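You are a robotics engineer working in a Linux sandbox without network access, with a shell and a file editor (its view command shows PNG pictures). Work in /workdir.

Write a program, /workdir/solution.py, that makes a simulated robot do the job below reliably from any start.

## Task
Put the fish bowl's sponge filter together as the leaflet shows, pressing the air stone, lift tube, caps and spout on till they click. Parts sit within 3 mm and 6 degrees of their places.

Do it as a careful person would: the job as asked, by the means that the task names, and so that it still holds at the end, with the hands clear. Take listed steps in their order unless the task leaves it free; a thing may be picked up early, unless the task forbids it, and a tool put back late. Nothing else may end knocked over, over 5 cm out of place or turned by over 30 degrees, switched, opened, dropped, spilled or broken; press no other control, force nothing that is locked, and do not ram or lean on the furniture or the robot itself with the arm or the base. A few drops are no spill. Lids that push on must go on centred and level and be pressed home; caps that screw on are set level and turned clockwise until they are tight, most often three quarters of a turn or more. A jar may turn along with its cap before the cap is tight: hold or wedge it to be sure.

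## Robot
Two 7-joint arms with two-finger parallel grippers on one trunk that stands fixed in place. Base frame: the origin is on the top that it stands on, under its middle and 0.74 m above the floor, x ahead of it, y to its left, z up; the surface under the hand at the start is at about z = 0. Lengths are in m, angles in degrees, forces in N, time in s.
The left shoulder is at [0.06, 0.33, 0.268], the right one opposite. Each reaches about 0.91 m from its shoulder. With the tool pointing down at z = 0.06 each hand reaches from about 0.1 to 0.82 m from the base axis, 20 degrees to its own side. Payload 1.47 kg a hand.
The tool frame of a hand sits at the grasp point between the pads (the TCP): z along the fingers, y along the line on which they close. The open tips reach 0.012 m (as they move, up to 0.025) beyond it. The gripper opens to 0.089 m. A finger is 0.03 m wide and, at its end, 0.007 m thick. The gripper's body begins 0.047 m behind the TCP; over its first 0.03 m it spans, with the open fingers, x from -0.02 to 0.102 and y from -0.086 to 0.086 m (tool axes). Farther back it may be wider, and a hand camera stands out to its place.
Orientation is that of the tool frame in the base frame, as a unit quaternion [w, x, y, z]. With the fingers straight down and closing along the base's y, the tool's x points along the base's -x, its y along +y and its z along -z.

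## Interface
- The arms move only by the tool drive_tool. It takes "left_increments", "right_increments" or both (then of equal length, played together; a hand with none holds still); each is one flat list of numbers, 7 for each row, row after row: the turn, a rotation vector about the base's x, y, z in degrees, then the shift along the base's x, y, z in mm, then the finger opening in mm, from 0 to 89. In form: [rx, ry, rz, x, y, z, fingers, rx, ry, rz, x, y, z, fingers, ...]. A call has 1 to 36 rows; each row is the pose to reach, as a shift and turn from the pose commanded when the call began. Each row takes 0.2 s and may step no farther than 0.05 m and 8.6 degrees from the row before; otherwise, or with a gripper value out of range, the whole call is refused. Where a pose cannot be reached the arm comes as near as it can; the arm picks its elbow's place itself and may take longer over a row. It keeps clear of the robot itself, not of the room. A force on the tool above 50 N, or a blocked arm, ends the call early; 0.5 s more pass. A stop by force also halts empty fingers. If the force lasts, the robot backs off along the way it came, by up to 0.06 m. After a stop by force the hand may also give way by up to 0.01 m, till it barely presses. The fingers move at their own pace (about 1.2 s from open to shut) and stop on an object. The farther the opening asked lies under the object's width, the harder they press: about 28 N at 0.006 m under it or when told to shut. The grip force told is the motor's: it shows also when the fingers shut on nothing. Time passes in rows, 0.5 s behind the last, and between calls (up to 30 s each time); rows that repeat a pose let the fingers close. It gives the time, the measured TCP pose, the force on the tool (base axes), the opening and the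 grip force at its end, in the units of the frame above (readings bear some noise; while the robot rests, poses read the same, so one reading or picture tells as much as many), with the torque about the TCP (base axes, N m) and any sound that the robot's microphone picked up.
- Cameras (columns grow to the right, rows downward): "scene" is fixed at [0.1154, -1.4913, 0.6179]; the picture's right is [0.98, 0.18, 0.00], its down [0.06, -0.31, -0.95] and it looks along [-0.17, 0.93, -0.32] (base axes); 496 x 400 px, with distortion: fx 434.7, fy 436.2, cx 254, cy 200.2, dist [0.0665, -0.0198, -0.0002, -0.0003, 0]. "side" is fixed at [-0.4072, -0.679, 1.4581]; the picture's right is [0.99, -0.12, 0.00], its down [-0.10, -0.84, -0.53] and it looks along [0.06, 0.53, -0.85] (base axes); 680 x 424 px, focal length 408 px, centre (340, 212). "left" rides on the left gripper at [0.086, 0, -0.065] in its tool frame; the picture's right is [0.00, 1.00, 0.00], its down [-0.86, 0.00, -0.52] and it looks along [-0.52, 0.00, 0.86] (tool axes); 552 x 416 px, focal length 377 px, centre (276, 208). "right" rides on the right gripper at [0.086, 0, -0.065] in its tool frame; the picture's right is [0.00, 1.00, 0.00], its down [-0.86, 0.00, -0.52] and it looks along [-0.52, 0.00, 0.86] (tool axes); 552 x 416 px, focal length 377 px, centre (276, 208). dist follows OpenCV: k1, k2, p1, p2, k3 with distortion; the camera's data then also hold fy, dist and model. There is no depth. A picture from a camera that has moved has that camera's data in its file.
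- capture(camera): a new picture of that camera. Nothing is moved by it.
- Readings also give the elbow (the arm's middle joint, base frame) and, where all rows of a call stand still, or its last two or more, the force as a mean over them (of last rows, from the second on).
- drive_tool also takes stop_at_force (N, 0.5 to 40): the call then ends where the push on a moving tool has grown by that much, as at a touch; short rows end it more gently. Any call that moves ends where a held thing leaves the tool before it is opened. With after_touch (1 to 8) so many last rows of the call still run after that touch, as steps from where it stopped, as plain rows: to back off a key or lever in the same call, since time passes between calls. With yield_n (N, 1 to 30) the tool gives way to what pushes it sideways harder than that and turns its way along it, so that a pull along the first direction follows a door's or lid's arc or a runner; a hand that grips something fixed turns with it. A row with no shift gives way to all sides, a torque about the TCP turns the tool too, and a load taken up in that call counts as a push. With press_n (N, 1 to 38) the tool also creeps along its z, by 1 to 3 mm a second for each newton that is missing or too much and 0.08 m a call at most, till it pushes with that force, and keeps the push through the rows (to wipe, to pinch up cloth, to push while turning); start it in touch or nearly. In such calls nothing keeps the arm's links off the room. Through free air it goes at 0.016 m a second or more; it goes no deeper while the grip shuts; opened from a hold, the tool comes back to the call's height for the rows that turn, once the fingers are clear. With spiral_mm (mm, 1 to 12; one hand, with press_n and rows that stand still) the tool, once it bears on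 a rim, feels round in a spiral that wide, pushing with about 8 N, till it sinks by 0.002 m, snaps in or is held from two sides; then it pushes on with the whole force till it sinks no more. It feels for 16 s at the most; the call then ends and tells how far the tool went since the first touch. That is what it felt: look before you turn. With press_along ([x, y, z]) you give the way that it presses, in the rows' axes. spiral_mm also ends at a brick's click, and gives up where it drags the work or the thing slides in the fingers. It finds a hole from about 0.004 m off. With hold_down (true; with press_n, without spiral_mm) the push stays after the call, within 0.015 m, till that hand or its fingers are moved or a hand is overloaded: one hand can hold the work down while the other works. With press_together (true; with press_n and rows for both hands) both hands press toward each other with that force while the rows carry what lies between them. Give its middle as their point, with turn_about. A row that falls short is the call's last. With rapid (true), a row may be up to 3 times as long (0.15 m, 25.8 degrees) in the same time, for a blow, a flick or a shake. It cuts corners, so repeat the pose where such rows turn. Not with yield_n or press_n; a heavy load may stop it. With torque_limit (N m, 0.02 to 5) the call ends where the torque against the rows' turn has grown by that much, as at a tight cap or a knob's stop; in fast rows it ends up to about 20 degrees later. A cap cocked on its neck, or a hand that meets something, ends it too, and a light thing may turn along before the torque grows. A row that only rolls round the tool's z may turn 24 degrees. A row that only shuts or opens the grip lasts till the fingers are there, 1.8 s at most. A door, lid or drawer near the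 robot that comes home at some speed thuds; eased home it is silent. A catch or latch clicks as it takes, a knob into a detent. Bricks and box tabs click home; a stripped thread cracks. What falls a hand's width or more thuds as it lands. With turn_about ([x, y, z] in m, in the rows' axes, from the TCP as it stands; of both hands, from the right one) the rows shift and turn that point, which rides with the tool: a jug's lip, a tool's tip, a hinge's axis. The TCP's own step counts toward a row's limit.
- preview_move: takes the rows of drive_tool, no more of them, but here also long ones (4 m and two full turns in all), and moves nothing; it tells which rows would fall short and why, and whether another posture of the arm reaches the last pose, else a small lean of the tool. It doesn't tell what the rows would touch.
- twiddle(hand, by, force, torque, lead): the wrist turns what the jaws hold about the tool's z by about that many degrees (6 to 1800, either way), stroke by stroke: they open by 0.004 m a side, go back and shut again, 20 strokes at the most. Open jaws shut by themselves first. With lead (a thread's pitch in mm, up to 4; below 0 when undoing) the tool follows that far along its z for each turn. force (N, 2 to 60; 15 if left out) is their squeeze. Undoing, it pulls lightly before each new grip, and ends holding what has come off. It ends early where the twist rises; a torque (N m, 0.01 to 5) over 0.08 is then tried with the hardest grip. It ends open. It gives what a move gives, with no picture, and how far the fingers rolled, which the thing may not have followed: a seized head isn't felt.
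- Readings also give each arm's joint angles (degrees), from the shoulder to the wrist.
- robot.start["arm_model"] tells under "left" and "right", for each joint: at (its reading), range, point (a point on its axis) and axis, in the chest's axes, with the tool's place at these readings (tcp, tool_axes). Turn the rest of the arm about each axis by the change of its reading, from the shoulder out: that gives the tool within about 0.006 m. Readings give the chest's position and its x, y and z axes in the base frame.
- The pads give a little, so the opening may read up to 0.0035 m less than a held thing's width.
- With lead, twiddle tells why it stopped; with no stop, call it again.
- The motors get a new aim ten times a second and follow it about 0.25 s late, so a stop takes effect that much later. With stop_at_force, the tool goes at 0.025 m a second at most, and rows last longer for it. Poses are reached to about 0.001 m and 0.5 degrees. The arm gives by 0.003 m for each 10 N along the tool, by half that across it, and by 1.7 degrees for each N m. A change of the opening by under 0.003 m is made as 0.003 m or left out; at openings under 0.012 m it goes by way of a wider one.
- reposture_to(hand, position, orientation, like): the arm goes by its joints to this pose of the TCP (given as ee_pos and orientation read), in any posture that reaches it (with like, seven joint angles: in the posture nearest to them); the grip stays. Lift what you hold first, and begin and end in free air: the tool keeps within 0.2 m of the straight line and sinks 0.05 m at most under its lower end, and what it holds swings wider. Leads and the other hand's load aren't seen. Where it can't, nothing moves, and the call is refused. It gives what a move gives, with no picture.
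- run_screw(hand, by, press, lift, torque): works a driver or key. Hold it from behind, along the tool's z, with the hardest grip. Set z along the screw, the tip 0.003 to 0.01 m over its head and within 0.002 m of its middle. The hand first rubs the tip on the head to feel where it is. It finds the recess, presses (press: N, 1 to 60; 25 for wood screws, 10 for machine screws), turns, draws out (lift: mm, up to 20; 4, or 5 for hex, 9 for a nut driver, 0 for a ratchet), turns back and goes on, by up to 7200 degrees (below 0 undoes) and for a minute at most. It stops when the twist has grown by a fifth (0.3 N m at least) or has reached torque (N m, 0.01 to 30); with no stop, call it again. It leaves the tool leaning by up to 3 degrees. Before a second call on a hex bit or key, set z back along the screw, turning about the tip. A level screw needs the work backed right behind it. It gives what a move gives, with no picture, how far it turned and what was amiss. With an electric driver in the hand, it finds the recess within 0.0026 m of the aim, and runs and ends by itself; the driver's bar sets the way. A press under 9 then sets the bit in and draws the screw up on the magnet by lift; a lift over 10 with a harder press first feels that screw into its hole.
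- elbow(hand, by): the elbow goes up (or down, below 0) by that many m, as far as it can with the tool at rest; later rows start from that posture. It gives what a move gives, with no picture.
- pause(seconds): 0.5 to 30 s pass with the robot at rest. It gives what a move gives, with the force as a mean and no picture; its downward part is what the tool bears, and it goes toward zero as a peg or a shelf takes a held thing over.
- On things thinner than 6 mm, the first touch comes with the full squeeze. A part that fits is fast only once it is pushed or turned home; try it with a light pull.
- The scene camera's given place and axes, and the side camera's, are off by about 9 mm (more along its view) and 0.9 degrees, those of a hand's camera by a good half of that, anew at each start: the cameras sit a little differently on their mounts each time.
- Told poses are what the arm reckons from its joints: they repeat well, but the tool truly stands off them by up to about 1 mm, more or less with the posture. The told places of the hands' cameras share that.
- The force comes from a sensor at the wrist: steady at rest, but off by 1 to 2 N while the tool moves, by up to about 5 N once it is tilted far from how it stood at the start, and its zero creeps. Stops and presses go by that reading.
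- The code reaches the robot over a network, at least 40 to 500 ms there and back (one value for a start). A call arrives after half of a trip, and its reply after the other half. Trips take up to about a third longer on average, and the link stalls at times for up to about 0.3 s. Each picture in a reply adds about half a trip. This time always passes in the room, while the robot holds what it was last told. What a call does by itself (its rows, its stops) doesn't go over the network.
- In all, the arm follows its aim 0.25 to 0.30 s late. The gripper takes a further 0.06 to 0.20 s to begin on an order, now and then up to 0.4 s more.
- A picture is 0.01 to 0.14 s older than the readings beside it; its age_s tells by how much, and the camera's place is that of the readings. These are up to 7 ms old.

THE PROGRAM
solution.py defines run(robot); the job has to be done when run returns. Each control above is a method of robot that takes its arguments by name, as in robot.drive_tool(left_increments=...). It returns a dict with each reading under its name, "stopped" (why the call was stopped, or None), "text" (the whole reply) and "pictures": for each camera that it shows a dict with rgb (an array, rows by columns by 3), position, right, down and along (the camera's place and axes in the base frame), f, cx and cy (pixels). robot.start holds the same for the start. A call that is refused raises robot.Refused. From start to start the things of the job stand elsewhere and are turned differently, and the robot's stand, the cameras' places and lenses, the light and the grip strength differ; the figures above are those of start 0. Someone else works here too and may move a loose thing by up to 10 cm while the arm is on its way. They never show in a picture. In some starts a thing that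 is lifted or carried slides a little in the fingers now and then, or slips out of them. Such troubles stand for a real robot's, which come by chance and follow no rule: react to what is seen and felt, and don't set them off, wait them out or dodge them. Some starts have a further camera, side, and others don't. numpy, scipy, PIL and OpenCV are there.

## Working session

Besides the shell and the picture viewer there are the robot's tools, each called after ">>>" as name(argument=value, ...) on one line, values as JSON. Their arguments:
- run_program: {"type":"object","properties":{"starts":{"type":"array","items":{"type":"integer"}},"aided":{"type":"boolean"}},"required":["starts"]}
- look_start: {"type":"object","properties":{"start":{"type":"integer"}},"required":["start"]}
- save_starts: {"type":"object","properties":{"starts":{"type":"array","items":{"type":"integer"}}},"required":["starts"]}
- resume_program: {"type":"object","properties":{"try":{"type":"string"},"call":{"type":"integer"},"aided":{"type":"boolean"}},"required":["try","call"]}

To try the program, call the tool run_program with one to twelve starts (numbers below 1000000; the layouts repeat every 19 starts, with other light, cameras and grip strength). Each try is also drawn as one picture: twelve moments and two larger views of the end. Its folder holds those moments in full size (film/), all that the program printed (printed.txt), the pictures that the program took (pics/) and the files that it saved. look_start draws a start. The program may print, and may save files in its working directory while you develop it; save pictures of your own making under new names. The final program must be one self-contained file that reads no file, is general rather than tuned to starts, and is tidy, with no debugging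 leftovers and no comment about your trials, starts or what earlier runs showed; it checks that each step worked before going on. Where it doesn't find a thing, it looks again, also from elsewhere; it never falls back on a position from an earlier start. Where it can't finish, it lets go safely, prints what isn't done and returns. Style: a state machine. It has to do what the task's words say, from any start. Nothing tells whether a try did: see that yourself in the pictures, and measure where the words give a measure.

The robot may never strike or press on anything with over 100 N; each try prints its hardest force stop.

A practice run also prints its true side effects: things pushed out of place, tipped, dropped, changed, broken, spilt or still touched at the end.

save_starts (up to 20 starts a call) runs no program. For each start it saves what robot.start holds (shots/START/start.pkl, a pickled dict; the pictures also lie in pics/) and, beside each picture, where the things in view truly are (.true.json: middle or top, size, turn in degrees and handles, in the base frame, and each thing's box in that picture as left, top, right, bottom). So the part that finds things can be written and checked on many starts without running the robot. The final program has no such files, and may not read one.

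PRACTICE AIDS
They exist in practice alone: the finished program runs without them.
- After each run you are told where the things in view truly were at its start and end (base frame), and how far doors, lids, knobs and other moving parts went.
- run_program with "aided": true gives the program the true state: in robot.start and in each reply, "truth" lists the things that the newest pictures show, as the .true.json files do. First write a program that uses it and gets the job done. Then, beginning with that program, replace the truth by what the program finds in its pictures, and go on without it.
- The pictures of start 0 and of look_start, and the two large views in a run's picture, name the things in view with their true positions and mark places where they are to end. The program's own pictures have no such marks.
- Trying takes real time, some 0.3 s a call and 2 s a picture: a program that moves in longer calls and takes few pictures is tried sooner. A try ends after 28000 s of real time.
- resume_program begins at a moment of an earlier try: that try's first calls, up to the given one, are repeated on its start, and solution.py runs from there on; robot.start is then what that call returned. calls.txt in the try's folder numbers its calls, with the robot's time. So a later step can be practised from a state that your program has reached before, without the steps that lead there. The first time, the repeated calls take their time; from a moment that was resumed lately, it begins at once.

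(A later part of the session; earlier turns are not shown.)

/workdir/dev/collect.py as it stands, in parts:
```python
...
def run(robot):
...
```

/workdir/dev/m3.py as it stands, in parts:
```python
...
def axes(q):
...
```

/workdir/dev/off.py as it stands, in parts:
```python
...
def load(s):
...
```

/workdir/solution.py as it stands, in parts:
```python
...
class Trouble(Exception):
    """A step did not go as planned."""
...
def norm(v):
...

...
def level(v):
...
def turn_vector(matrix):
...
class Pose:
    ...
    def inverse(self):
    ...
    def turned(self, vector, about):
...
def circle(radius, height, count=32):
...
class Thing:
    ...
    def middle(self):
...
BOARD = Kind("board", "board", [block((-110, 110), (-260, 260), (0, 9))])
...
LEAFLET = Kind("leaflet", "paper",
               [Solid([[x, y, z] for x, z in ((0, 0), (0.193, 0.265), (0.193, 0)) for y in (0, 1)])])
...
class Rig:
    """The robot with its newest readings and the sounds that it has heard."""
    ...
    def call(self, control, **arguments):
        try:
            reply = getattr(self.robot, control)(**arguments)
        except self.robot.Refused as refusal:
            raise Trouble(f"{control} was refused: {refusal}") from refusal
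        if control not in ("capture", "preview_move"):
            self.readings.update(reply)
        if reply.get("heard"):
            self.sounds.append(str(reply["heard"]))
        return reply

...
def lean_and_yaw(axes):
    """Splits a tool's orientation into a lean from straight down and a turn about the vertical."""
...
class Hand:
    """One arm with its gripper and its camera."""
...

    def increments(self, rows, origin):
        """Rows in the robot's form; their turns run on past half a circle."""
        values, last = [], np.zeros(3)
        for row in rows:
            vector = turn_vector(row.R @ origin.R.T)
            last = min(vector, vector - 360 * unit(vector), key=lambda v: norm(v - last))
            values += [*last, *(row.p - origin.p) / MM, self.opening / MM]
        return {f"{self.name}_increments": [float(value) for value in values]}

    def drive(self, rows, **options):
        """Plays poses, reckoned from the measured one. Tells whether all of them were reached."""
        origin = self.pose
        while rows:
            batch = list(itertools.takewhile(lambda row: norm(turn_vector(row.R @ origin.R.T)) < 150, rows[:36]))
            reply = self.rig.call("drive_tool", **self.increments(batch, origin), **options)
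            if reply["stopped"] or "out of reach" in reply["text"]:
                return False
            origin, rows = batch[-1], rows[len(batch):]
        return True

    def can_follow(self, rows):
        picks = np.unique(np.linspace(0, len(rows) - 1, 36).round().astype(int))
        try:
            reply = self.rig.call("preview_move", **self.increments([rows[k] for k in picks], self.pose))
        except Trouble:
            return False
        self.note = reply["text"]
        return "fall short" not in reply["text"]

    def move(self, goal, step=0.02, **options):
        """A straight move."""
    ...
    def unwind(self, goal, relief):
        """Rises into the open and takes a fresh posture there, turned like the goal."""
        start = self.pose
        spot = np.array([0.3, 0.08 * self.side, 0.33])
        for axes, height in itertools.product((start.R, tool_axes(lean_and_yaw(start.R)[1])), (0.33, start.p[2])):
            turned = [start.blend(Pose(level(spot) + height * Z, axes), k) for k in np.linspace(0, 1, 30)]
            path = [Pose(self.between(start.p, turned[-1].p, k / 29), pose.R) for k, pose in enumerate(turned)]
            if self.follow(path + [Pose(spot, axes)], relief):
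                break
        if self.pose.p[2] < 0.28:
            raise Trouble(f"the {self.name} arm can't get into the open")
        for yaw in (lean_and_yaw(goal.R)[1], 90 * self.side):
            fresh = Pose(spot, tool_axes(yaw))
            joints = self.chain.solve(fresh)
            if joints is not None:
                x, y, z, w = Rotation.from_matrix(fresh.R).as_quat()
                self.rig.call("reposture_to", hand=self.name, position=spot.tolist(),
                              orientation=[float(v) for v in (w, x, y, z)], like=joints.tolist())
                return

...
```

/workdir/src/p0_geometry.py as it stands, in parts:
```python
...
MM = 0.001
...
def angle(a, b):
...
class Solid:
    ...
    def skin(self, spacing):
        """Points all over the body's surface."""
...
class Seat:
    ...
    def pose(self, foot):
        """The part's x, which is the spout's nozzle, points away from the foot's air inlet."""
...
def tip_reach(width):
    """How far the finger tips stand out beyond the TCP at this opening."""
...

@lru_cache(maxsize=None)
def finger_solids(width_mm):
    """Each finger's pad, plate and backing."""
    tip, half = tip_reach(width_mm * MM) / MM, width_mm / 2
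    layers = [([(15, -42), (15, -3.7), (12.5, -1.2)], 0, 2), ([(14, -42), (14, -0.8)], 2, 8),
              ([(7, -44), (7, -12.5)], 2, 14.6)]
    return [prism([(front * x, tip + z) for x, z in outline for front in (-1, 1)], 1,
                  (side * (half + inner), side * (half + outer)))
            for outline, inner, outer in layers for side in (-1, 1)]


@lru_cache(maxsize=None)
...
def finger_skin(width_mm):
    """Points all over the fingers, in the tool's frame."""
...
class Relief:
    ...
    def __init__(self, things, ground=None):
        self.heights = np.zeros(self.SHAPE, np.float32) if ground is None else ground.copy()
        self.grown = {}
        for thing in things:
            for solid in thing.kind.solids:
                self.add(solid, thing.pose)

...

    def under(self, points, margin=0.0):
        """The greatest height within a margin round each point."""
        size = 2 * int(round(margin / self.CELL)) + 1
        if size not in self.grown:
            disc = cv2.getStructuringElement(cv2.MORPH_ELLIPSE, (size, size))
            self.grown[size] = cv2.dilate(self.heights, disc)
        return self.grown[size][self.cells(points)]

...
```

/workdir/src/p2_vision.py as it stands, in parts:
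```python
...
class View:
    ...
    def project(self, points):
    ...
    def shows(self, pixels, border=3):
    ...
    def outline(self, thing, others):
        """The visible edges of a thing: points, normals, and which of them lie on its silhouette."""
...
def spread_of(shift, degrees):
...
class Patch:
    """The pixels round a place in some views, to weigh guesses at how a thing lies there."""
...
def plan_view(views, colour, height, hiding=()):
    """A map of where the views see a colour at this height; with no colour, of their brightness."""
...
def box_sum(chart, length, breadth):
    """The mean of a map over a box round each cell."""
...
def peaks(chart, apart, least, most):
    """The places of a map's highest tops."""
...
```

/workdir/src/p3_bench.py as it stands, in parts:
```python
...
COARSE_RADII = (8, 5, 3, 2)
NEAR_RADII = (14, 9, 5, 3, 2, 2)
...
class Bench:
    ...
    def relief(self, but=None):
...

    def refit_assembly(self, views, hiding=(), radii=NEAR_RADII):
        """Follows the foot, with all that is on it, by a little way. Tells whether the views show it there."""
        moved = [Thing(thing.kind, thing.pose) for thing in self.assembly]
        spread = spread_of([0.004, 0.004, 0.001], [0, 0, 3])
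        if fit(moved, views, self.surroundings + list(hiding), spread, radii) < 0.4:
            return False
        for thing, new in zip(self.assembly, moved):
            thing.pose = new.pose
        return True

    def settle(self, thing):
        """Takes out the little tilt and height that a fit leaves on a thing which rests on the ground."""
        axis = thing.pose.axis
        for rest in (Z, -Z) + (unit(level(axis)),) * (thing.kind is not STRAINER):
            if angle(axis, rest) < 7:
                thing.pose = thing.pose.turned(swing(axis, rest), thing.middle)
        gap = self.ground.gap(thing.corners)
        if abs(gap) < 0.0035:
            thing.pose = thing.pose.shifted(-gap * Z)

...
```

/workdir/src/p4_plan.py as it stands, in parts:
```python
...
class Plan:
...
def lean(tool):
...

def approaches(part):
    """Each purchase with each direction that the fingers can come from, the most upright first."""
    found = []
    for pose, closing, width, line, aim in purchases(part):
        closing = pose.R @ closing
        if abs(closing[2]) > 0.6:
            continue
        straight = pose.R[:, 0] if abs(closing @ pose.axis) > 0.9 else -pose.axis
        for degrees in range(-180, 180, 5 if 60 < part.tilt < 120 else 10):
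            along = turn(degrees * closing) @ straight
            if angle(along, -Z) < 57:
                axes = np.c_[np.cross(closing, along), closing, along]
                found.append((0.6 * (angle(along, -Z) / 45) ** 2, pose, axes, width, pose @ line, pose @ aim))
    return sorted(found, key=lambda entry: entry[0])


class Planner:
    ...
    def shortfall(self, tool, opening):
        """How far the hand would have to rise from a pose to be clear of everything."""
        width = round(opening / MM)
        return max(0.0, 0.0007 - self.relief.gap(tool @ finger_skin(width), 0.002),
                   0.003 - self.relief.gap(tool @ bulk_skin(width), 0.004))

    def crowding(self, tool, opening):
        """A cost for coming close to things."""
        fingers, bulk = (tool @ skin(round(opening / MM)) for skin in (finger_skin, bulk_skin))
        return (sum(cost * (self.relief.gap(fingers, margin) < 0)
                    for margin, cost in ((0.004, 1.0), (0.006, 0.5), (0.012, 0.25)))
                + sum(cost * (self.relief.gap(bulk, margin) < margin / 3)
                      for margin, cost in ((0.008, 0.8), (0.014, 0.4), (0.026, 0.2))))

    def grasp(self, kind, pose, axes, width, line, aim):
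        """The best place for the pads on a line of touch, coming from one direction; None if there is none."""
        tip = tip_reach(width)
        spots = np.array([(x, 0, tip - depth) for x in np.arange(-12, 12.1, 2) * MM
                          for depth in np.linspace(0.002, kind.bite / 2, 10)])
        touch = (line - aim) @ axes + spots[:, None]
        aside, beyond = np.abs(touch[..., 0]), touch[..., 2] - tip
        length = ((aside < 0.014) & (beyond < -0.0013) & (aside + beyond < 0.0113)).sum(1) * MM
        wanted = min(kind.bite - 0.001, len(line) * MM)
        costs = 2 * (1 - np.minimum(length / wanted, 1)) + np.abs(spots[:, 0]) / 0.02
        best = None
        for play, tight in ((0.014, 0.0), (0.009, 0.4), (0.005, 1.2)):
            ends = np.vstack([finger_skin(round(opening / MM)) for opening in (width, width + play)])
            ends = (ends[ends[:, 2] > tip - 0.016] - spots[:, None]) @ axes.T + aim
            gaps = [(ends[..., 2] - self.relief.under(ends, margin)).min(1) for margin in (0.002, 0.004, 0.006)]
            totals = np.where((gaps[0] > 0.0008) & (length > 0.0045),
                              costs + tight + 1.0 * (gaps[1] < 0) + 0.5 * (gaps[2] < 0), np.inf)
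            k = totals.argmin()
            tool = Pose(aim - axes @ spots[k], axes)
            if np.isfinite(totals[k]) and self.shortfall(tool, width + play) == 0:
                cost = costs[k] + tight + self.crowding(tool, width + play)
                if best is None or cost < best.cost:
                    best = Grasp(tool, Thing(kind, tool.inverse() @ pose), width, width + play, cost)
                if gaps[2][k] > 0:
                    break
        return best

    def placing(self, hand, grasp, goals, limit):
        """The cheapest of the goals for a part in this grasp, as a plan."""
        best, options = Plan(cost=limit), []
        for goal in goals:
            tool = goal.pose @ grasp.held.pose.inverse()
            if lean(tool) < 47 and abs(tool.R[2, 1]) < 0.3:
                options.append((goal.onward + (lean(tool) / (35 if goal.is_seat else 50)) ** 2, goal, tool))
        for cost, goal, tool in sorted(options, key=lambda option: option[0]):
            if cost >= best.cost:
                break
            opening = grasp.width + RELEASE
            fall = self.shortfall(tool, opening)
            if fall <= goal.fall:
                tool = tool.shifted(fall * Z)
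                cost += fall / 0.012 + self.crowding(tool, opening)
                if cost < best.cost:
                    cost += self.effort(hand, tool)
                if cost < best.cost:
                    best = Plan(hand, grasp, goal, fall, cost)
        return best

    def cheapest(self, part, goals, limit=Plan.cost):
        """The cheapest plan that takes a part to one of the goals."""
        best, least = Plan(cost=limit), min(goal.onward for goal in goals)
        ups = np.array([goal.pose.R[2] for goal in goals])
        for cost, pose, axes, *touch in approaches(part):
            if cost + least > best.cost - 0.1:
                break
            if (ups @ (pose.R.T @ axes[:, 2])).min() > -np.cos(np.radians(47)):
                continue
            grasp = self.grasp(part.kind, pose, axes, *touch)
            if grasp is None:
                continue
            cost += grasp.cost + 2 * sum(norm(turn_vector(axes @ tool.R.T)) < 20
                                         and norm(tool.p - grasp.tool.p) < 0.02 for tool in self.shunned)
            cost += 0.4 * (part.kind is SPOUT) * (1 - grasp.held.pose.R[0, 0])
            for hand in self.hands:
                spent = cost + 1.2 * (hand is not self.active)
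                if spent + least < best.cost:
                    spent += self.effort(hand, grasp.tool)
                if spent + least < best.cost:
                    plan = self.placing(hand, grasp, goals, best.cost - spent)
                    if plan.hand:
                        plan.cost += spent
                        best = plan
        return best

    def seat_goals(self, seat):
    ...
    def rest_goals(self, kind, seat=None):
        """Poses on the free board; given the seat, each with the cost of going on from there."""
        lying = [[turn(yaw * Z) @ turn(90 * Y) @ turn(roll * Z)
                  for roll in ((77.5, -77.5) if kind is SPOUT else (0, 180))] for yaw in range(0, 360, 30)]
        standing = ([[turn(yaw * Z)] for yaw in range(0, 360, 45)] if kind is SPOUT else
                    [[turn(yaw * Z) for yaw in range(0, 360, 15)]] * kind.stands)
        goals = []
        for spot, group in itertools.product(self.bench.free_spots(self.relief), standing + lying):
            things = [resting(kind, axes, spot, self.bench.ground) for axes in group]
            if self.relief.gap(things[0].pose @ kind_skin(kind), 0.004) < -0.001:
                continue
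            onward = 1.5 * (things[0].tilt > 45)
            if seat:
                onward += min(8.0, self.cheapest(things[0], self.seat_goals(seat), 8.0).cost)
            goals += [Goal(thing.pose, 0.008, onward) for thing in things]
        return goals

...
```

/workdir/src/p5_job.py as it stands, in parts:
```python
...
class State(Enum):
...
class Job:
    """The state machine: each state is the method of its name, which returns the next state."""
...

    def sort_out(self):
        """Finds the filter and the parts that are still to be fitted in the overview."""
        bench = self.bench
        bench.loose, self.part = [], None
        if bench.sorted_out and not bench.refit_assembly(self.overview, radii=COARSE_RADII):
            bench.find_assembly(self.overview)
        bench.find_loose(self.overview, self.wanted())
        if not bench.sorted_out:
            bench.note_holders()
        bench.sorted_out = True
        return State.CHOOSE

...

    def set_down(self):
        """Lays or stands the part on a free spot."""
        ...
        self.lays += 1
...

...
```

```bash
            self.target = seat.pose(bench.foot)
            if seat.kind is not SPOUT:
                self.target = Pose(self.target.p, turn(swing(held.pose.axis, Z)) @ held.pose.R)
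            if seat.goes_on is not FOOT:
                tube = next(s.part for s in self.seats if s.kind is seat.goes_on and s.side == seat.side)
                fit([tube], [view], bench.things(but=tube) + [held], spread_of(0.0003, [0.6, 0.6, 0]), FINE_RADII)
                top = tube.pose @ (tube.kind.length * Z)
                self.target = self.target.shifted(level(top - self.target.p))
            tool = self.target.shifted(above * Z) @ hand.load.pose.inverse()
            close = norm(tool.p - hand.pose.p) < 0.004 and norm(turn_vector(tool.R @ hand.pose.R.T)) < 4
            hand.settle(tool)
            if close:
                break
        return State.INSERT

    def insert(self):
        """Leads the part onto its seat by feel, and presses it till it clicks if it is one that does."""
        hand, seat, kind = self.hand, self.seat, self.seat.kind
        home, depth = self.target @ hand.load.pose.inverse(), seat.entry - seat.height
        fall = self.planner().shortfall(home, self.course.grasp.width + RELEASE) * (kind in SPONGES)
        hand.feel(home.shifted((depth + 0.005) * Z), 0.002)
        hand.settle(home.shifted((depth + 0.005) * Z))
        unloaded, clicks = hand.force, self.rig.clicks()
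        end = (fall if fall > 0 else -0.003) * Z

        def left():
            return hand.pose.p[2] - home.p[2] - fall

        for _ in range(3):
            if left() > depth - fall and hand.feel(hand.pose.shifted(-0.01 * Z), 0.01):
                continue
            if left() < depth - fall - 0.003:
                hand.relax(unloaded)
                hand.feel(hand.pose.shifted(home.p[2] * Z + end - hand.pose.p[2] * Z), 0.012)
            if left() < 0.0035 or self.rig.clicks() > clicks:
                break
            hand.spiral(12)
            hand.relax(unloaded)
        if kind.clicks and left() < 0.006 and self.rig.clicks() == clicks:
            hand.press(home.p[2] - 0.005, self.HARDEST_PUSH, unloaded)
        hand.relax(unloaded)
        self.clicked = self.rig.clicks() > clicks
        if not self.clicked and left() > 0.0035:
            hand.move(hand.pose.shifted((depth + 0.01 - left()) * Z), 0.004)
            raise Trouble(f"the {kind.name} does not go on")
        self.let_go()
        self.pushes = 0
        self.withdraw(0.03 + kind.bite)
        return State.CHECK

    def seated(self, seat, views, others):
        """The part as the views show it at its seat, with how far it stands too high; None if it isn't there."""
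        home = seat.pose(self.bench.foot)
        spread = spread_of([0.0005, 0.0005, 0.003], [2, 2, 8 * (seat.kind is SPOUT)])
        best = (0.0, None)
        for high in np.arange(0, seat.entry - seat.height + 0.002, 0.006):
            part = Thing(seat.kind, home.shifted(high * Z))
            support = fit([part], views, others, spread, COARSE_RADII)
            worth = support * Patch(seat.kind, part.middle, views, others).overlap(part) - 0.1 * (high > 0)
            best = max(best, (worth, part), key=lambda result: result[0])
        return (best[1], best[1].pose.p[2] - home.p[2]) if best[0] > 0.2 else (None, 0.0)

    def check(self):
        """Looks whether the part sits in its place."""
        bench, seat = self.bench, self.seat
        view = self.hand.look()
        bench.refit_assembly([view], [Thing(seat.kind, seat.pose(bench.foot))])
        part, high = self.seated(seat, [view], bench.things())
        if part is None or high > 0.002:
            views = self.look_round(seat.pose(bench.foot) @ seat.kind.middle, slants=(45, 31))
            bench.refit_assembly(views, [Thing(seat.kind, seat.pose(bench.foot))])
            part, high = self.seated(seat, views, bench.things())
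        if part is None:
            raise Trouble(f"the {seat.kind.name} is not in its place")
        self.part = part
        if (high > 0.0025 or (seat.kind.clicks and not self.clicked)) and self.pushes < 2:
            return State.PUSH
        part.pose = seat.pose(bench.foot)
        seat.part, self.part = part, None
        bench.fitted.append(part)
        print(f"{seat.kind.name} fitted")
        return State.CHOOSE

    def push(self):
        """Pushes a part that stands on its seat home with the finger tips."""
        hand, part, kind = self.hand, self.part, self.seat.kind
        self.pushes += 1
        opening = 0.02 if kind in SPONGES else 0.0
        top = self.seat.pose(self.bench.foot) @ (kind.length * Z)
        high = part.pose.p[2] + kind.length - top[2]
        self.bench.loose.append(part)
        planner = self.planner()
        tools = [Pose(top + (tip_reach(opening) - 0.001) * Z, tool_axes(yaw)) for yaw in range(0, 360, 15)]
        tool = min(tools, key=lambda tool: planner.shortfall(tool.shifted(0.002 * Z), opening) / 0.001
                   + planner.crowding(tool.shifted(0.002 * Z), opening) + planner.effort(hand, tool))
        hand.opening = opening
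        self.go(tool.shifted((high + 0.02) * Z))
        self.bench.loose.remove(part)
        hand.settle(tool.shifted((high + 0.02) * Z))
        unloaded, clicks = hand.force, self.rig.clicks()
        hand.feel(tool.shifted(-0.002 * Z), high + 0.008)
        hand.press(tool.p[2] - (0.004 if kind.clicks else 0.001), self.HARDEST_PUSH if kind.clicks else 10, unloaded)
        hand.relax(unloaded)
        self.clicked |= self.rig.clicks() > clicks
        self.withdraw(0.045)
        hand.fingers(0.05)
        return State.CHECK

    # ---- ending

    def review(self):
        """Measures the finished filter, and takes the hand away."""
        bench = self.bench
        views = self.look_round(bench.foot.pose @ (0.08 * Z), (0.24, 0.28), (50, 40, 31))
        bench.refit_assembly(views)
        for seat in self.seats:
            if seat.kind in SPONGES + (CAP, SPOUT):
                part, high = self.seated(seat, views, bench.things(but=seat.part))
                if part is None or high > 0.003:
                    print(f"the {seat.kind.name} does not look right")
        self.go(self.hand.parking)
        print("the filter is put together")
        return State.DONE

    def recover(self):
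        """After a setback: tries again with the part in the hand, puts it down, or looks at everything anew."""
        hand = self.hand
        if hand.load is not None and self.holds():
            self.tries += 1
            if self.course.goal.is_seat and self.tries < 3:
                return State.ALIGN
            planner = self.planner()
            grasp = Grasp(hand.pose, hand.load, self.course.grasp.width, hand.opening, 0.0)
            course = planner.placing(hand, grasp, planner.rest_goals(hand.load.kind), 30)
            if course.hand is None:
                return State.GIVE_UP
            self.course = course
            return State.SET_DOWN
        hand.load = self.part = None
        return State.SURVEY

    def holds(self):
        try:
            self.measure_load(self.hand.look())
        except Trouble:
            return False
        return True

    def give_up(self):
        """Puts down what the hand holds, clears the work and tells what is left to do."""
        hand = self.hand
        try:
            if hand.load is not None:
                hand.feel(hand.pose.shifted(-hand.pose.p[2] * Z), 0.0)
                self.let_go()
                self.withdraw(0.06)
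            self.go(hand.parking)
        except Trouble as trouble:
            print(trouble)
        print("not done:", ", ".join(kind.name for kind in self.wanted()) or "the last check")
        return State.DONE


def run(robot):
    Job(robot).run()
E
sed -i 's/^FINE_RADII = (5, 3, 2, 2)/FINE_RADII = (5, 3, 2, 2)\nWIDE_RADII = (45, 45, 32, 22, 14, 14, 9, 5, 3, 2, 2)/' src/p3_bench.py
cat > dev/p1.py <<'E'
# offline planner check
exec(open('/workdir/dev/v2.py').read().split("if __name__")[0])
st=pickle.load(open(sorted(glob.glob('/workdir/shots/*/start.pkl'))[0],'rb'))
for s in map(int,sys.argv[1:]) if sys.argv[1:] else STARTS:
    L,H,b=cached(s); rig=Rig(types.SimpleNamespace(start=st)); hands=[Hand(rig,'right'),Hand(rig,'left')]; b.sorted_out=True
    for g in b.loose:
        es=[e for e in L if e['tag'] not in('survey','foot') and NAMES[e['tag'].rsplit(' ',1)[0]] is g.kind and norm(level(e['v'].camera@[0,0,.19]-g.middle))<.05]
        es=[e for e in es if e['hand']==es[-1]['hand']]
        if es:
            vs=[e['v'] for e in es]; g.pose=locate(g.kind,g.middle,vs[:2],b.things(g),b.ground,NEAR_RADII,[g])[0].pose
            if g.kind is STONE and (hollowness(g,vs) or .2)<(hollowness(g.flipped(),vs) or .2): g.pose=g.flipped().pose
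        if g.kind in SPONGES+(CAP,) and g.tilt>90: g.pose=g.flipped().pose
        b.settle(g)
    act=hands[0]; print('start',s)
    for seat in leaflet_steps():
        part=min([t for t in b.loose if t.kind is seat.kind],key=lambda t:norm(t.middle-seat.pose(b.foot).p))
        for k in range(3):
            t0=time.time()
            try: p=Planner(b,hands,act,part).plan(seat)
            except Trouble as e: print('   FAIL',e,part.middle.round(3),round(part.tilt)); break
            g=p.grasp; tl=p.goal.pose@g.held.pose.inverse(); act=p.hand
            if len(sys.argv)==2 or p.cost>2 or act is hands[1]: print('  %-14s %s t%3.0f %s %s cost %.1f g%.1f w%.0f+%.0f lean %.0f/%.0f yaw %.0f/%.0f fall %.0f %.1fs'%(seat.kind.name,part.middle[:2].round(2),part.tilt,p.hand.name[0],'SEAT' if p.goal.is_seat else 'rest%s%d'%(p.goal.pose.p[:2].round(2),angle(p.goal.pose.axis,Z)),p.cost,g.cost,g.width/MM,(g.opening-g.width)/MM,lean(g.tool),lean(tl),lean_and_yaw(g.tool.R)[1],lean_and_yaw(tl.R)[1],p.fall/MM,time.time()-t0),flush=True)
            part.pose=p.goal.pose
            if p.goal.is_seat: break
        b.loose.remove(part); part.pose=seat.pose(b.foot); b.fitted.append(part)
E
ls shots | head -3; python3 dev/p1.py 1
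```

```text
0
1
10
start 1
  air stone      [0.23 0.04] t 90 r rest[ 0.31 -0.1 ]90 cost 7.7 g1.5 w22+9 lean 15/15 yaw 153/-150 fall 0 32.1s
  air stone      [ 0.3  -0.09] t 90 r SEAT cost 4.6 g1.2 w10+14 lean 50/40 yaw 120/-30 fall 0 0.7s
  lift tube      [ 0.41 -0.13] t  0 r SEAT cost 0.0 g0.0 w18+14 lean 0/0 yaw 75/-180 fall 0 0.2s
  strainer tube  [0.35 0.08] t  0 r SEAT cost 0.6 g0.0 w14+14 lean 10/10 yaw -135/-90 fall 0 2.4s
  strainer tube  [0.41 0.08] t  0 r SEAT cost 0.3 g0.0 w14+14 lean 10/10 yaw 0/90 fall 0 1.6s
  coarse sponge  [0.34 0.2 ] t  0 r SEAT cost 0.6 g0.0 w45+14 lean 20/20 yaw 0/-90 fall 0 2.9s
  coarse sponge  [0.26 0.21] t  0 r SEAT cost 0.6 g0.0 w45+14 lean 20/20 yaw -105/105 fall 0 2.7s
  fine sponge    [ 0.44 -0.19] t  0 r SEAT cost 0.1 g0.0 w45+14 lean 10/10 yaw 105/-90 fall 0 0.6s
  fine sponge    [ 0.24 -0.26] t 19 l SEAT cost 1.5 g0.0 w45+14 lean 1/20 yaw 178/105 fall 0 3.0s
  cap            [0.31 0.05] t  0 l SEAT cost 1.3 g0.5 w27+14 lean 0/0 yaw -0/-105 fall 0 3.1s
  cap            [ 0.26 -0.05] t  0 l SEAT cost 0.4 g0.1 w27+14 lean 0/0 yaw 120/-105 fall 0 1.6s
  spout          [0.27 0.11] t  0 l SEAT cost 0.8 g0.0 w43+14 lean 20/20 yaw 58/-90 fall 0 0.5s
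```

```bash
cd /workdir && python3 - <<'E'
p='src/p0_geometry.py'; s=open(p).read()
a=s.index('    def under(self'); 
s=s[:a]+'''    def grown(self, margin):
        """The greatest height within a margin round each cell."""
        size = 2 * int(round(margin / self.CELL)) + 1
        if size not in self.charts:
            disc = cv2.getStructuringElement(cv2.MORPH_ELLIPSE, (size, size))
            self.charts[size] = cv2.dilate(self.heights, disc)
        return self.charts[size]

    def gaps(self, points, margins):
        """How far a set of points, or each of several, stays above all that is within each margin."""
        cells = self.cells(points)
        return [(points[..., 2] - self.grown(margin)[cells]).min(-1) for margin in margins]

    def gap(self, points, margin=0.0):
        return float(self.gaps(points, [margin])[0])


'''
s=s.replace("self.grown = {}","self.charts = {}")
s=s.replace('''@lru_cache(maxsize=None)
def bulk_skin''','''@lru_cache(maxsize=None)
def tip_skin(width_mm):
    """A few points that outline the finger tips."""
    tip = tip_reach(width_mm * MM) / MM
    section = [(x, y, -0.8) for x in (-14, -7, 0, 7, 14) for y in (0, 4, 8)]
    section += [(x, y, -12.5) for x, y in ((-15, 0), (-14, 8), (-7, 14.6), (7, 14.6), (14, 8), (15, 0))]
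    return np.array([(x, side * (width_mm / 2 + y), tip + z) for x, y, z in section for side in (-1, 1)]) * MM


@lru_cache(maxsize=None)
def bulk_skin''')
open(p,'w').write(s)
p='src/p4_plan.py'; s=open(p).read()
s=s.replace('''            ends = np.vstack([finger_skin(round(opening / MM)) for opening in (width, width + play)])
            ends = (ends[ends[:, 2] > tip - 0.016] - spots[:, None]) @ axes.T + aim
            gaps = [(ends[..., 2] - self.relief.under(ends, margin)).min(1) for margin in (0.002, 0.004, 0.006)]
''','''            tips = np.vstack([tip_skin(round(opening / MM)) for opening in (width, width + play)])
            gaps = self.relief.gaps(tips @ axes.T + (aim - spots @ axes.T)[:, None], (0.002, 0.004, 0.006))
''')
s=s.replace('''        fingers, bulk = (tool @ skin(round(opening / MM)) for skin in (finger_skin, bulk_skin))
        return (sum(cost * (self.relief.gap(fingers, margin) < 0)
                    for margin, cost in ((0.004, 1.0), (0.006, 0.5), (0.012, 0.25)))
                + sum(cost * (self.relief.gap(bulk, margin) < margin / 3)
                      for margin, cost in ((0.008, 0.8), (0.014, 0.4), (0.026, 0.2))))
''','''        width = round(opening / MM)
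        fingers = self.relief.gaps(tool @ finger_skin(width), (0.004, 0.006, 0.012))
        bulk = self.relief.gaps(tool @ bulk_skin(width), (0.008, 0.014, 0.026))
        return float(np.less(fingers, 0) @ [1.0, 0.5, 0.25] + np.less(bulk, [0.0025, 0.005, 0.008]) @ [0.8, 0.3, 0.15])
''')
s=s.replace('''def approaches(part):''','''def lean_cost(degrees):
    return 0.012 * degrees + 0.3 * (degrees / 45) ** 2


def approaches(part, slope):''')
s=s.replace('''        closing = pose.R @ closing
        if abs(closing[2]) > 0.6:
            continue
''','''        unusual = 1.5 * (closing[1] == 0)
        closing = pose.R @ closing
        if abs(closing[2]) > slope:
            continue
''')
s=s.replace("found.append((0.6 * (angle(along, -Z) / 45) ** 2, pose,","found.append((unusual + lean_cost(angle(along, -Z)), pose,")
s=s.replace("(lean(tool) / (35 if goal.is_seat else 50)) ** 2","(1.8 if goal.is_seat else 1) * lean_cost(lean(tool))")
s=s.replace("def cheapest(self, part, goals, limit=Plan.cost):","def cheapest(self, part, goals, limit=Plan.cost, slope=0.6):").replace("in approaches(part):","in approaches(part, slope):")
s=s.replace("self.seat_goals(seat), 8.0).cost)","self.seat_goals(seat), 8.0, 0.25).cost)")
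open(p,'w').write(s)
E
python3 dev/p1.py 1; python3 - <<'E'
import cProfile,pstats,sys
sys.argv=['x','1']
cProfile.run("exec(open('/workdir/dev/p1.py').read())",'/tmp/prof')
pstats.Stats('/tmp/prof').sort_stats('cumtime').print_stats(22)
E
```

```text
start 1
  air stone      [0.23 0.04] t 90 r rest[ 0.31 -0.1 ]90 cost 9.7 g1.5 w22+9 lean 10/10 yaw 153/-150 fall 0 3.6s
  air stone      [ 0.3  -0.09] t 90 r SEAT cost 4.7 g1.2 w10+14 lean 50/40 yaw 120/-30 fall 0 0.3s
  lift tube      [ 0.41 -0.13] t  0 r SEAT cost 0.0 g0.0 w18+14 lean 0/0 yaw 75/-180 fall 0 0.2s
  strainer tube  [0.35 0.08] t  0 r SEAT cost 0.4 g0.0 w14+14 lean 0/0 yaw 0/-90 fall 0 0.9s
  strainer tube  [0.41 0.08] t  0 r SEAT cost 0.4 g0.0 w14+14 lean 0/0 yaw 0/-90 fall 0 0.9s
  coarse sponge  [0.34 0.2 ] t  0 r SEAT cost 0.8 g0.0 w45+14 lean 10/10 yaw 120/-90 fall 0 1.5s
  coarse sponge  [0.26 0.21] t  0 r SEAT cost 0.8 g0.0 w45+14 lean 10/10 yaw 15/-75 fall 0 1.3s
  fine sponge    [ 0.44 -0.19] t  0 r SEAT cost 0.1 g0.0 w45+14 lean 0/0 yaw 75/-105 fall 0 0.3s
  fine sponge    [ 0.24 -0.26] t 19 l SEAT cost 1.8 g0.0 w45+14 lean 1/20 yaw 178/105 fall 0 1.0s
  cap            [0.31 0.05] t  0 l SEAT cost 1.2 g0.5 w27+14 lean 0/0 yaw -0/-105 fall 0 0.5s
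  cap            [ 0.26 -0.05] t  0 l SEAT cost 0.4 g0.1 w27+14 lean 0/0 yaw 120/-105 fall 0 0.3s
  spout          [0.27 0.11] t  0 r SEAT cost 1.7 g0.4 w26+14 lean 0/0 yaw 148/0 fall 0 0.2s
start 1
  air stone      [0.23 0.04] t 90 r rest[ 0.31 -0.1 ]90 cost 9.7 g1.5 w22+9 lean 10/10 yaw 153/-150 fall 0 5.4s
  air stone      [ 0.3  -0.09] t 90 r SEAT cost 4.7 g1.2 w10+14 lean 50/40 yaw 120/-30 fall 0 0.3s
  lift tube      [ 0.41 -0.13] t  0 r SEAT cost 0.0 g0.0 w18+14 lean 0/0 yaw 75/-180 fall 0 0.2s
  strainer tube  [0.35 0.08] t  0 r SEAT cost 0.4 g0.0 w14+14 lean 0/0 yaw 0/-90 fall 0 1.1s
  strainer tube  [0.41 0.08] t  0 r SEAT cost 0.4 g0.0 w14+14 lean 0/0 yaw 0/-90 fall 0 1.2s
  coarse sponge  [0.34 0.2 ] t  0 r SEAT cost 0.8 g0.0 w45+14 lean 10/10 yaw 120/-90 fall 0 2.2s
  coarse sponge  [0.26 0.21] t  0 r SEAT cost 0.8 g0.0 w45+14 lean 10/10 yaw 15/-75 fall 0 1.8s
  fine sponge    [ 0.44 -0.19] t  0 r SEAT cost 0.1 g0.0 w45+14 lean 0/0 yaw 75/-105 fall 0 0.4s
  fine sponge    [ 0.24 -0.26] t 19 l SEAT cost 1.8 g0.0 w45+14 lean 1/20 yaw 178/105 fall 0 1.5s
  cap            [0.31 0.05] t  0 l SEAT cost 1.2 g0.5 w27+14 lean 0/0 yaw -0/-105 fall 0 0.7s
  cap            [ 0.26 -0.05] t  0 l SEAT cost 0.4 g0.1 w27+14 lean 0/0 yaw 120/-105 fall 0 0.5s
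  spout          [0.27 0.11] t  0 r SEAT cost 1.7 g0.4 w26+14 lean 0/0 yaw 148/0 fall 0 0.3s
Mon Dec 28 04:24:26 2026    /tmp/prof

         12957488 function calls (12918751 primitive calls) in 19.788 seconds

   Ordered by: cumulative time
   List reduced from 2432 to 22 due to restriction <22>

   ncalls  tottime  percall  cumtime  percall filename:lineno(function)
    401/1    0.043    0.000   19.803   19.803 {built-in method builtins.exec}
       12    0.000    0.000   15.292    1.274 <string>:1433(plan)
       73    0.098    0.001   15.216    0.208 <string>:1385(cheapest)
     1554    0.025    0.000    7.227    0.005 <string>:1309(effort)
169190/145836    0.031    0.000    7.214    0.000 {built-in method builtins.max}
     3582    0.011    0.000    7.187    0.002 <string>:1313(<genexpr>)
     2388    0.041    0.000    7.168    0.003 <string>:1316(posture)
     2388    0.445    0.000    5.999    0.003 <string>:397(solve)
        1    0.003    0.003    4.544    4.544 <string>:1416(rest_goals)
    35206    1.120    0.000    4.119    0.000 <string>:365(gaps)
       11    0.005    0.000    3.588    0.326 <string>:970(locate)
     1860    0.802    0.000    3.559    0.002 <string>:1338(grasp)
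      536    0.058    0.000    2.939    0.005 <string>:1364(placing)
       77    0.100    0.001    2.889    0.038 <string>:871(fit)
    17894    1.013    0.000    2.261    0.000 <string>:387(forward)
      924    0.067    0.000    1.952    0.002 <string>:834(outline)
    15903    0.552    0.000    1.941    0.000 <string>:62(turn_vector)
    23992    0.020    0.000    1.895    0.000 <string>:370(gap)
       73    0.142    0.002    1.803    0.025 <string>:1284(approaches)
    35551    0.973    0.000    1.773    0.000 <string>:340(cells)
    10680    0.032    0.000    1.611    0.000 <string>:1325(shortfall)
    67464    0.285    0.000    1.478    0.000 <string>:53(angle)
```

```bash
cd /workdir && python3 - <<'E'
p='src/p3_bench.py'; s=open(p).read()
a=s.index('    def refit_assembly'); b=s.index('    def settle(')
s=s[:a]+'''    def refit_assembly(self, views, hiding=(), shifts=(Pose(),), spread=(0.004, 3)):
        """Follows the foot, with all that is on it, from guesses at its move. Tells whether it is found."""
        spread, results = spread_of([spread[0], spread[0], 0.001], [0, 0, spread[1]]), []
        for shift in shifts:
            moved = [Thing(thing.kind, shift @ thing.pose) for thing in self.assembly]
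            results.append((fit(moved, views, self.surroundings + list(hiding), spread, NEAR_RADII), moved))
        support, moved = max(results, key=lambda result: result[0], default=(0, []))
        if support < 0.45:
            return False
        for thing, new in zip(self.assembly, moved):
            thing.pose = new.pose
        return True

    def find_assembly(self, views):
        """Finds the foot with all that is on it, also after it has been moved."""
        if self.refit_assembly(views):
            return
        centre = level(self.foot.pose.p)
        places = peaks(box_sum(plan_view(views, "dark", 0.025), 0.06, 0.08), 0.03, 0.3, 12)
        shifts = [Pose(place - centre).turned(yaw * Z, place) for place in places
                  if norm(place - centre) < 0.15 for yaw in range(-60, 61, 20)]
        if not self.refit_assembly(views, shifts=shifts, spread=(0.02, 15)):
            raise Trouble("the filter is not to be seen")

'''+s[b:]
open(p,'w').write(s)
p='src/p5_job.py'; s=open(p).read()
s=s.replace('''        if bench.sorted_out and not bench.refit_assembly(self.overview, radii=COARSE_RADII):
''','''        if bench.sorted_out:
''')
open(p,'w').write(s)
E
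cat > dev/hooks.py <<'E'


# ================= DEV HOOKS
import os, time, pickle, traceback
_LOG=None; _VIEWS=[]; _N=[0]; _JOB=[None]; _DEPTH=[0]; _TRUTH={}
def dbg(*a):
    print(*a,file=_LOG,flush=True)
def _r(v,k=1): return np.round(np.asarray(v,float),k).tolist()
_look=Hand.look
def look(self):
    v=_look(self); v.number=_N[0]; _N[0]+=1; _VIEWS.append(v); return v
Hand.look=look
_call=Rig.call; _CALLS=[0]
def call(self,control,**a):
    o=_call(self,control,**a); _CALLS[0]+=1; job=_JOB[0]
    if control=='capture' and o.get('truth'): _TRUTH['now']=o['truth']
    if control=='drive_tool':
        h=job.hand; opts={k:v for k,v in a.items() if 'increments' not in k}
        extra=[l for l in o['text'].split('\n') if l and not l.startswith(('time','left_','right_','chest','left j','right j','truth'))]
        if job.state in ('insert','push') or extra or opts:
            rows=a[h.name+'_increments']
            dbg('      #%d n%d d%s'%(_CALLS[0],len(rows)//7,_r(rows[-4:-1])),opts or '','p',_r(h.pose.p/MM),'F',_r(h.force),'w%.1f'%(h.width/MM),o.get('heard') or '',' '.join(extra)[:230])
    if control=='preview_move' and 'fall short' in o['text']: dbg('      preview',o['text'][o['text'].find('('):][:140])
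    if control=='reposture_to': dbg('      reposture')
    return o
Rig.call=call
_fit=fit
def fit(things,views,*a,**k):
    p0=things[0].pose; m0=things[0].middle; s=_fit(things,views,*a,**k); fr=k.get('frame',np.eye(3))
    if not _DEPTH[0]: dbg('    fit',things[0].kind.name,len(things),'v',[v.number for v in views],'sup %.2f'%s,'d',_r(fr.T@(things[0].middle-m0)/MM),'r',_r(fr.T@turn_vector(things[0].pose.R@p0.R.T)))
    return s
_locate=locate
def locate(*a,**k):
    _DEPTH[0]+=1
    try: t,w=_locate(*a,**k)
    finally: _DEPTH[0]-=1
    if _JOB[0].state=='inspect': dbg('    locate',t.kind.name,_r(t.middle/MM),'tilt %.0f worth %.2f'%(t.tilt,w))
    return t,w
_hollow=hollowness
def hollowness(*a):
    h=_hollow(*a); dbg('    hollow',h and round(h,2)); return h
_overlap=Patch.overlap
def overlap(self,t):
    o=_overlap(self,t)
    if not _DEPTH[0]: dbg('      overlap %s %.2f'%(t.kind.name,o))
    return o
Patch.overlap=overlap
def _draw(job,state):
    for v in _VIEWS:
        im=np.clip(v.image*(v.hand.tint if v.hand.tint is not None else 1),0,255).astype(np.uint8)[...,::-1].copy(); b=job.bench
        things=[t for t in b.loose+b.assembly+b.floor[:1]+b.leaflets[:1] if t is not None]
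        if job.part is not None and job.part not in things: things.append(job.part)
        if v.hand.load is not None and state in('align','set_down','recover'): things.append(Thing(v.hand.load.kind,v.tool@v.hand.load.pose))
        for t in things:
            if v.shows(v.project(t.corners)).any() or t.kind in(BOARD,LEAFLET):
                for p in v.project(v.outline(t,[o for o in things if o is not t and o.kind is not BOARD])[0]): cv2.circle(im,(int(p[0]*16),int(p[1]*16)),10,(0,0,255),-1,cv2.LINE_AA,4)
        cv2.putText(im,'%d %s'%(v.number,state),(4,16),0,.6,(0,255,255),2); cv2.imwrite('ov/%03d.jpg'%v.number,im,[cv2.IMWRITE_JPEG_QUALITY,92])
    _VIEWS.clear()
def _wrap(name):
    f=getattr(Job,name)
    def g(self):
        self.state=name; t0=time.process_time(); dbg('%s  [t %.0f call %d pic %d %s]'%(name.upper(),self.rig.readings['time'],_CALLS[0],_N[0],self.hand.name),self.seat.kind.name if self.seat else '')
        try: return f(self)
        except Trouble as e: dbg('  TROUBLE',e); raise
        except Exception: dbg(traceback.format_exc()); raise
        finally:
            if name=='plan' and self.course:
                p=self.course; g=p.grasp; tl=p.goal.pose@g.held.pose.inverse()
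                dbg('    plan %s %s cost %.1f g%.1f w%.0f+%.0f lean %.0f/%.0f yaw %.0f/%.0f fall %.0f held %s cpu %.1f'%(p.hand.name,'SEAT' if p.goal.is_seat else 'rest%s%d'%(_r(p.goal.pose.p[:2],2),angle(p.goal.pose.axis,Z)),p.cost,g.cost,g.width/MM,(g.opening-g.width)/MM,lean(g.tool),lean(tl),lean_and_yaw(g.tool.R)[1],lean_and_yaw(tl.R)[1],p.fall/MM,_r(g.held.middle/MM),time.process_time()-t0))
            if name=='sort_out': dbg('    loose',[(t.kind.name[:6],_r(t.middle[:2],2)) for t in self.bench.loose])
            if name=='align' and self.target is not None: dbg('    target',_r(self.target.p/MM))
            if name in('align','check','inspect','set_down') and self.seat and 'now' in _TRUTH:
                key=self.seat.kind.name.split()[0]; dbg('    truth',[(_r(np.array(t['centre'])/MM,0),t['tilt'],t['yaw']) for t in _TRUTH['now'] if key in t['name'] and (key!='strainer' or 'tube' in t['name'])])
            _draw(self,name)
            pickle.dump(dict(state=name,calls=_CALLS[0],mounts=[(h.mount.p,h.mount.R,h.tint) for h in self.hands]),open('last.pkl','wb'))
    setattr(Job,name,g)
for _s in State:
    if _s is not State.DONE: _wrap(_s.name.lower())
def run(robot):
    global _LOG
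    _LOG=open('log.txt','w'); os.makedirs('ov',exist_ok=True); _N[0]=_CALLS[0]=0
    job=Job(robot); _JOB[0]=job; job.state=''; job.MOST_SETBACKS=int(SETBACKS); job.run(); dbg('END t %.0f calls %d pics %d setbacks %d'%(job.rig.readings['time'],_CALLS[0],_N[0],job.setbacks))
E
cat > dev/build.sh <<'E'
#!/bin/bash
# build.sh [setbacks]  -> development build ; build.sh final -> clean build
cd /workdir
if [ "$1" = final ]; then cat src/p[0-9]_*.py > solution.py; else (cat src/p[0-9]_*.py dev/hooks.py; echo "SETBACKS=${1:-25}") > solution.py; fi
python3 -c "import ast;ast.parse(open('solution.py').read())" && wc -l solution.py
E
chmod +x dev/build.sh; dev/build.sh 3
```

```text
2058 solution.py
```

>>> run_program(starts=[1], aided=true)

```text
start 1: the program ran to its end; ended at 601 s after 312 calls; force stops 0; side effects: none; picture: runs/018_start1/film.png
truly, at the start (base frame, m): strainer tube middle [0.415, 0.08, 0.055], turned -90.0 degrees; coarse filter sponge middle [0.342, 0.195, 0.025], turned 54.0 degrees; fine filter sponge middle [0.447, -0.189, 0.025], turned -9.0 degrees; strainer tube middle [0.355, 0.08, 0.055], turned -90.0 degrees; coarse filter sponge middle [0.264, 0.207, 0.025], turned -128.0 degrees; fine filter sponge middle [0.239, -0.265, 0.021], turned 76.0 degrees; lift tube middle [0.415, -0.13, 0.058], turned -90.0 degrees; filter spout middle [0.278, 0.1, 0.023], turned 58.0 degrees; strainer cap middle [0.267, -0.049, 0.016], turned -71.0 degrees; strainer cap middle [0.311, 0.047, 0.016], turned 78.0 degrees; candle cup middle [0.44, 0.295, 0.026], turned -90.0 degrees; candle cup middle [0.36, 0.295, 0.026], turned -90.0 degrees; candle cup middle [0.28, 0.295, 0.026], turned -90.0 degrees; filter foot middle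 [0.386, -0.025, 0.028], turned -90.0 degrees; drip dish middle [0.45, 0.37, 0.016], turned -90.0 degrees; drip dish middle [0.365, 0.37, 0.016], turned -90.0 degrees
truly, at the end (base frame, m): strainer tube middle [0.415, 0.08, 0.055], turned -90.0 degrees; coarse filter sponge middle [0.342, 0.195, 0.025], turned 54.0 degrees; fine filter sponge middle [0.447, -0.189, 0.025], turned -9.0 degrees; strainer tube middle [0.355, 0.08, 0.055], turned -90.0 degrees; coarse filter sponge middle [0.264, 0.207, 0.025], turned -128.0 degrees; fine filter sponge middle [0.239, -0.265, 0.021], turned 76.0 degrees; lift tube middle [0.415, -0.13, 0.058], turned -90.0 degrees; filter spout middle [0.31, 0.166, 0.023], turned 72.0 degrees; strainer cap middle [0.267, -0.049, 0.016], turned -71.0 degrees; strainer cap middle [0.311, 0.047, 0.016], turned 78.0 degrees; crystal ball middle [0.28, 0.78, 0.028], turned -90.0 degrees; crystal ball middle [0.36, 0.78, 0.028], turned -90.0 degrees; pink candle middle [0.27, 0.538, 0.059], turned -90.0 degrees; green candle middle [0.27, 0.493, 0.059], turned -90.0 degrees; crystal ball middle [0.44, 0.78, 0.028], turned -90.0 degrees
align: the air stone is not to be seen between the fingers
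align: the air stone is not to be seen between the fingers
survey: the right arm finds no way there
not done: air stone, lift tube, strainer tube, strainer tube, coarse sponge, coarse sponge, fine sponge, fine sponge, cap, cap, spout
```

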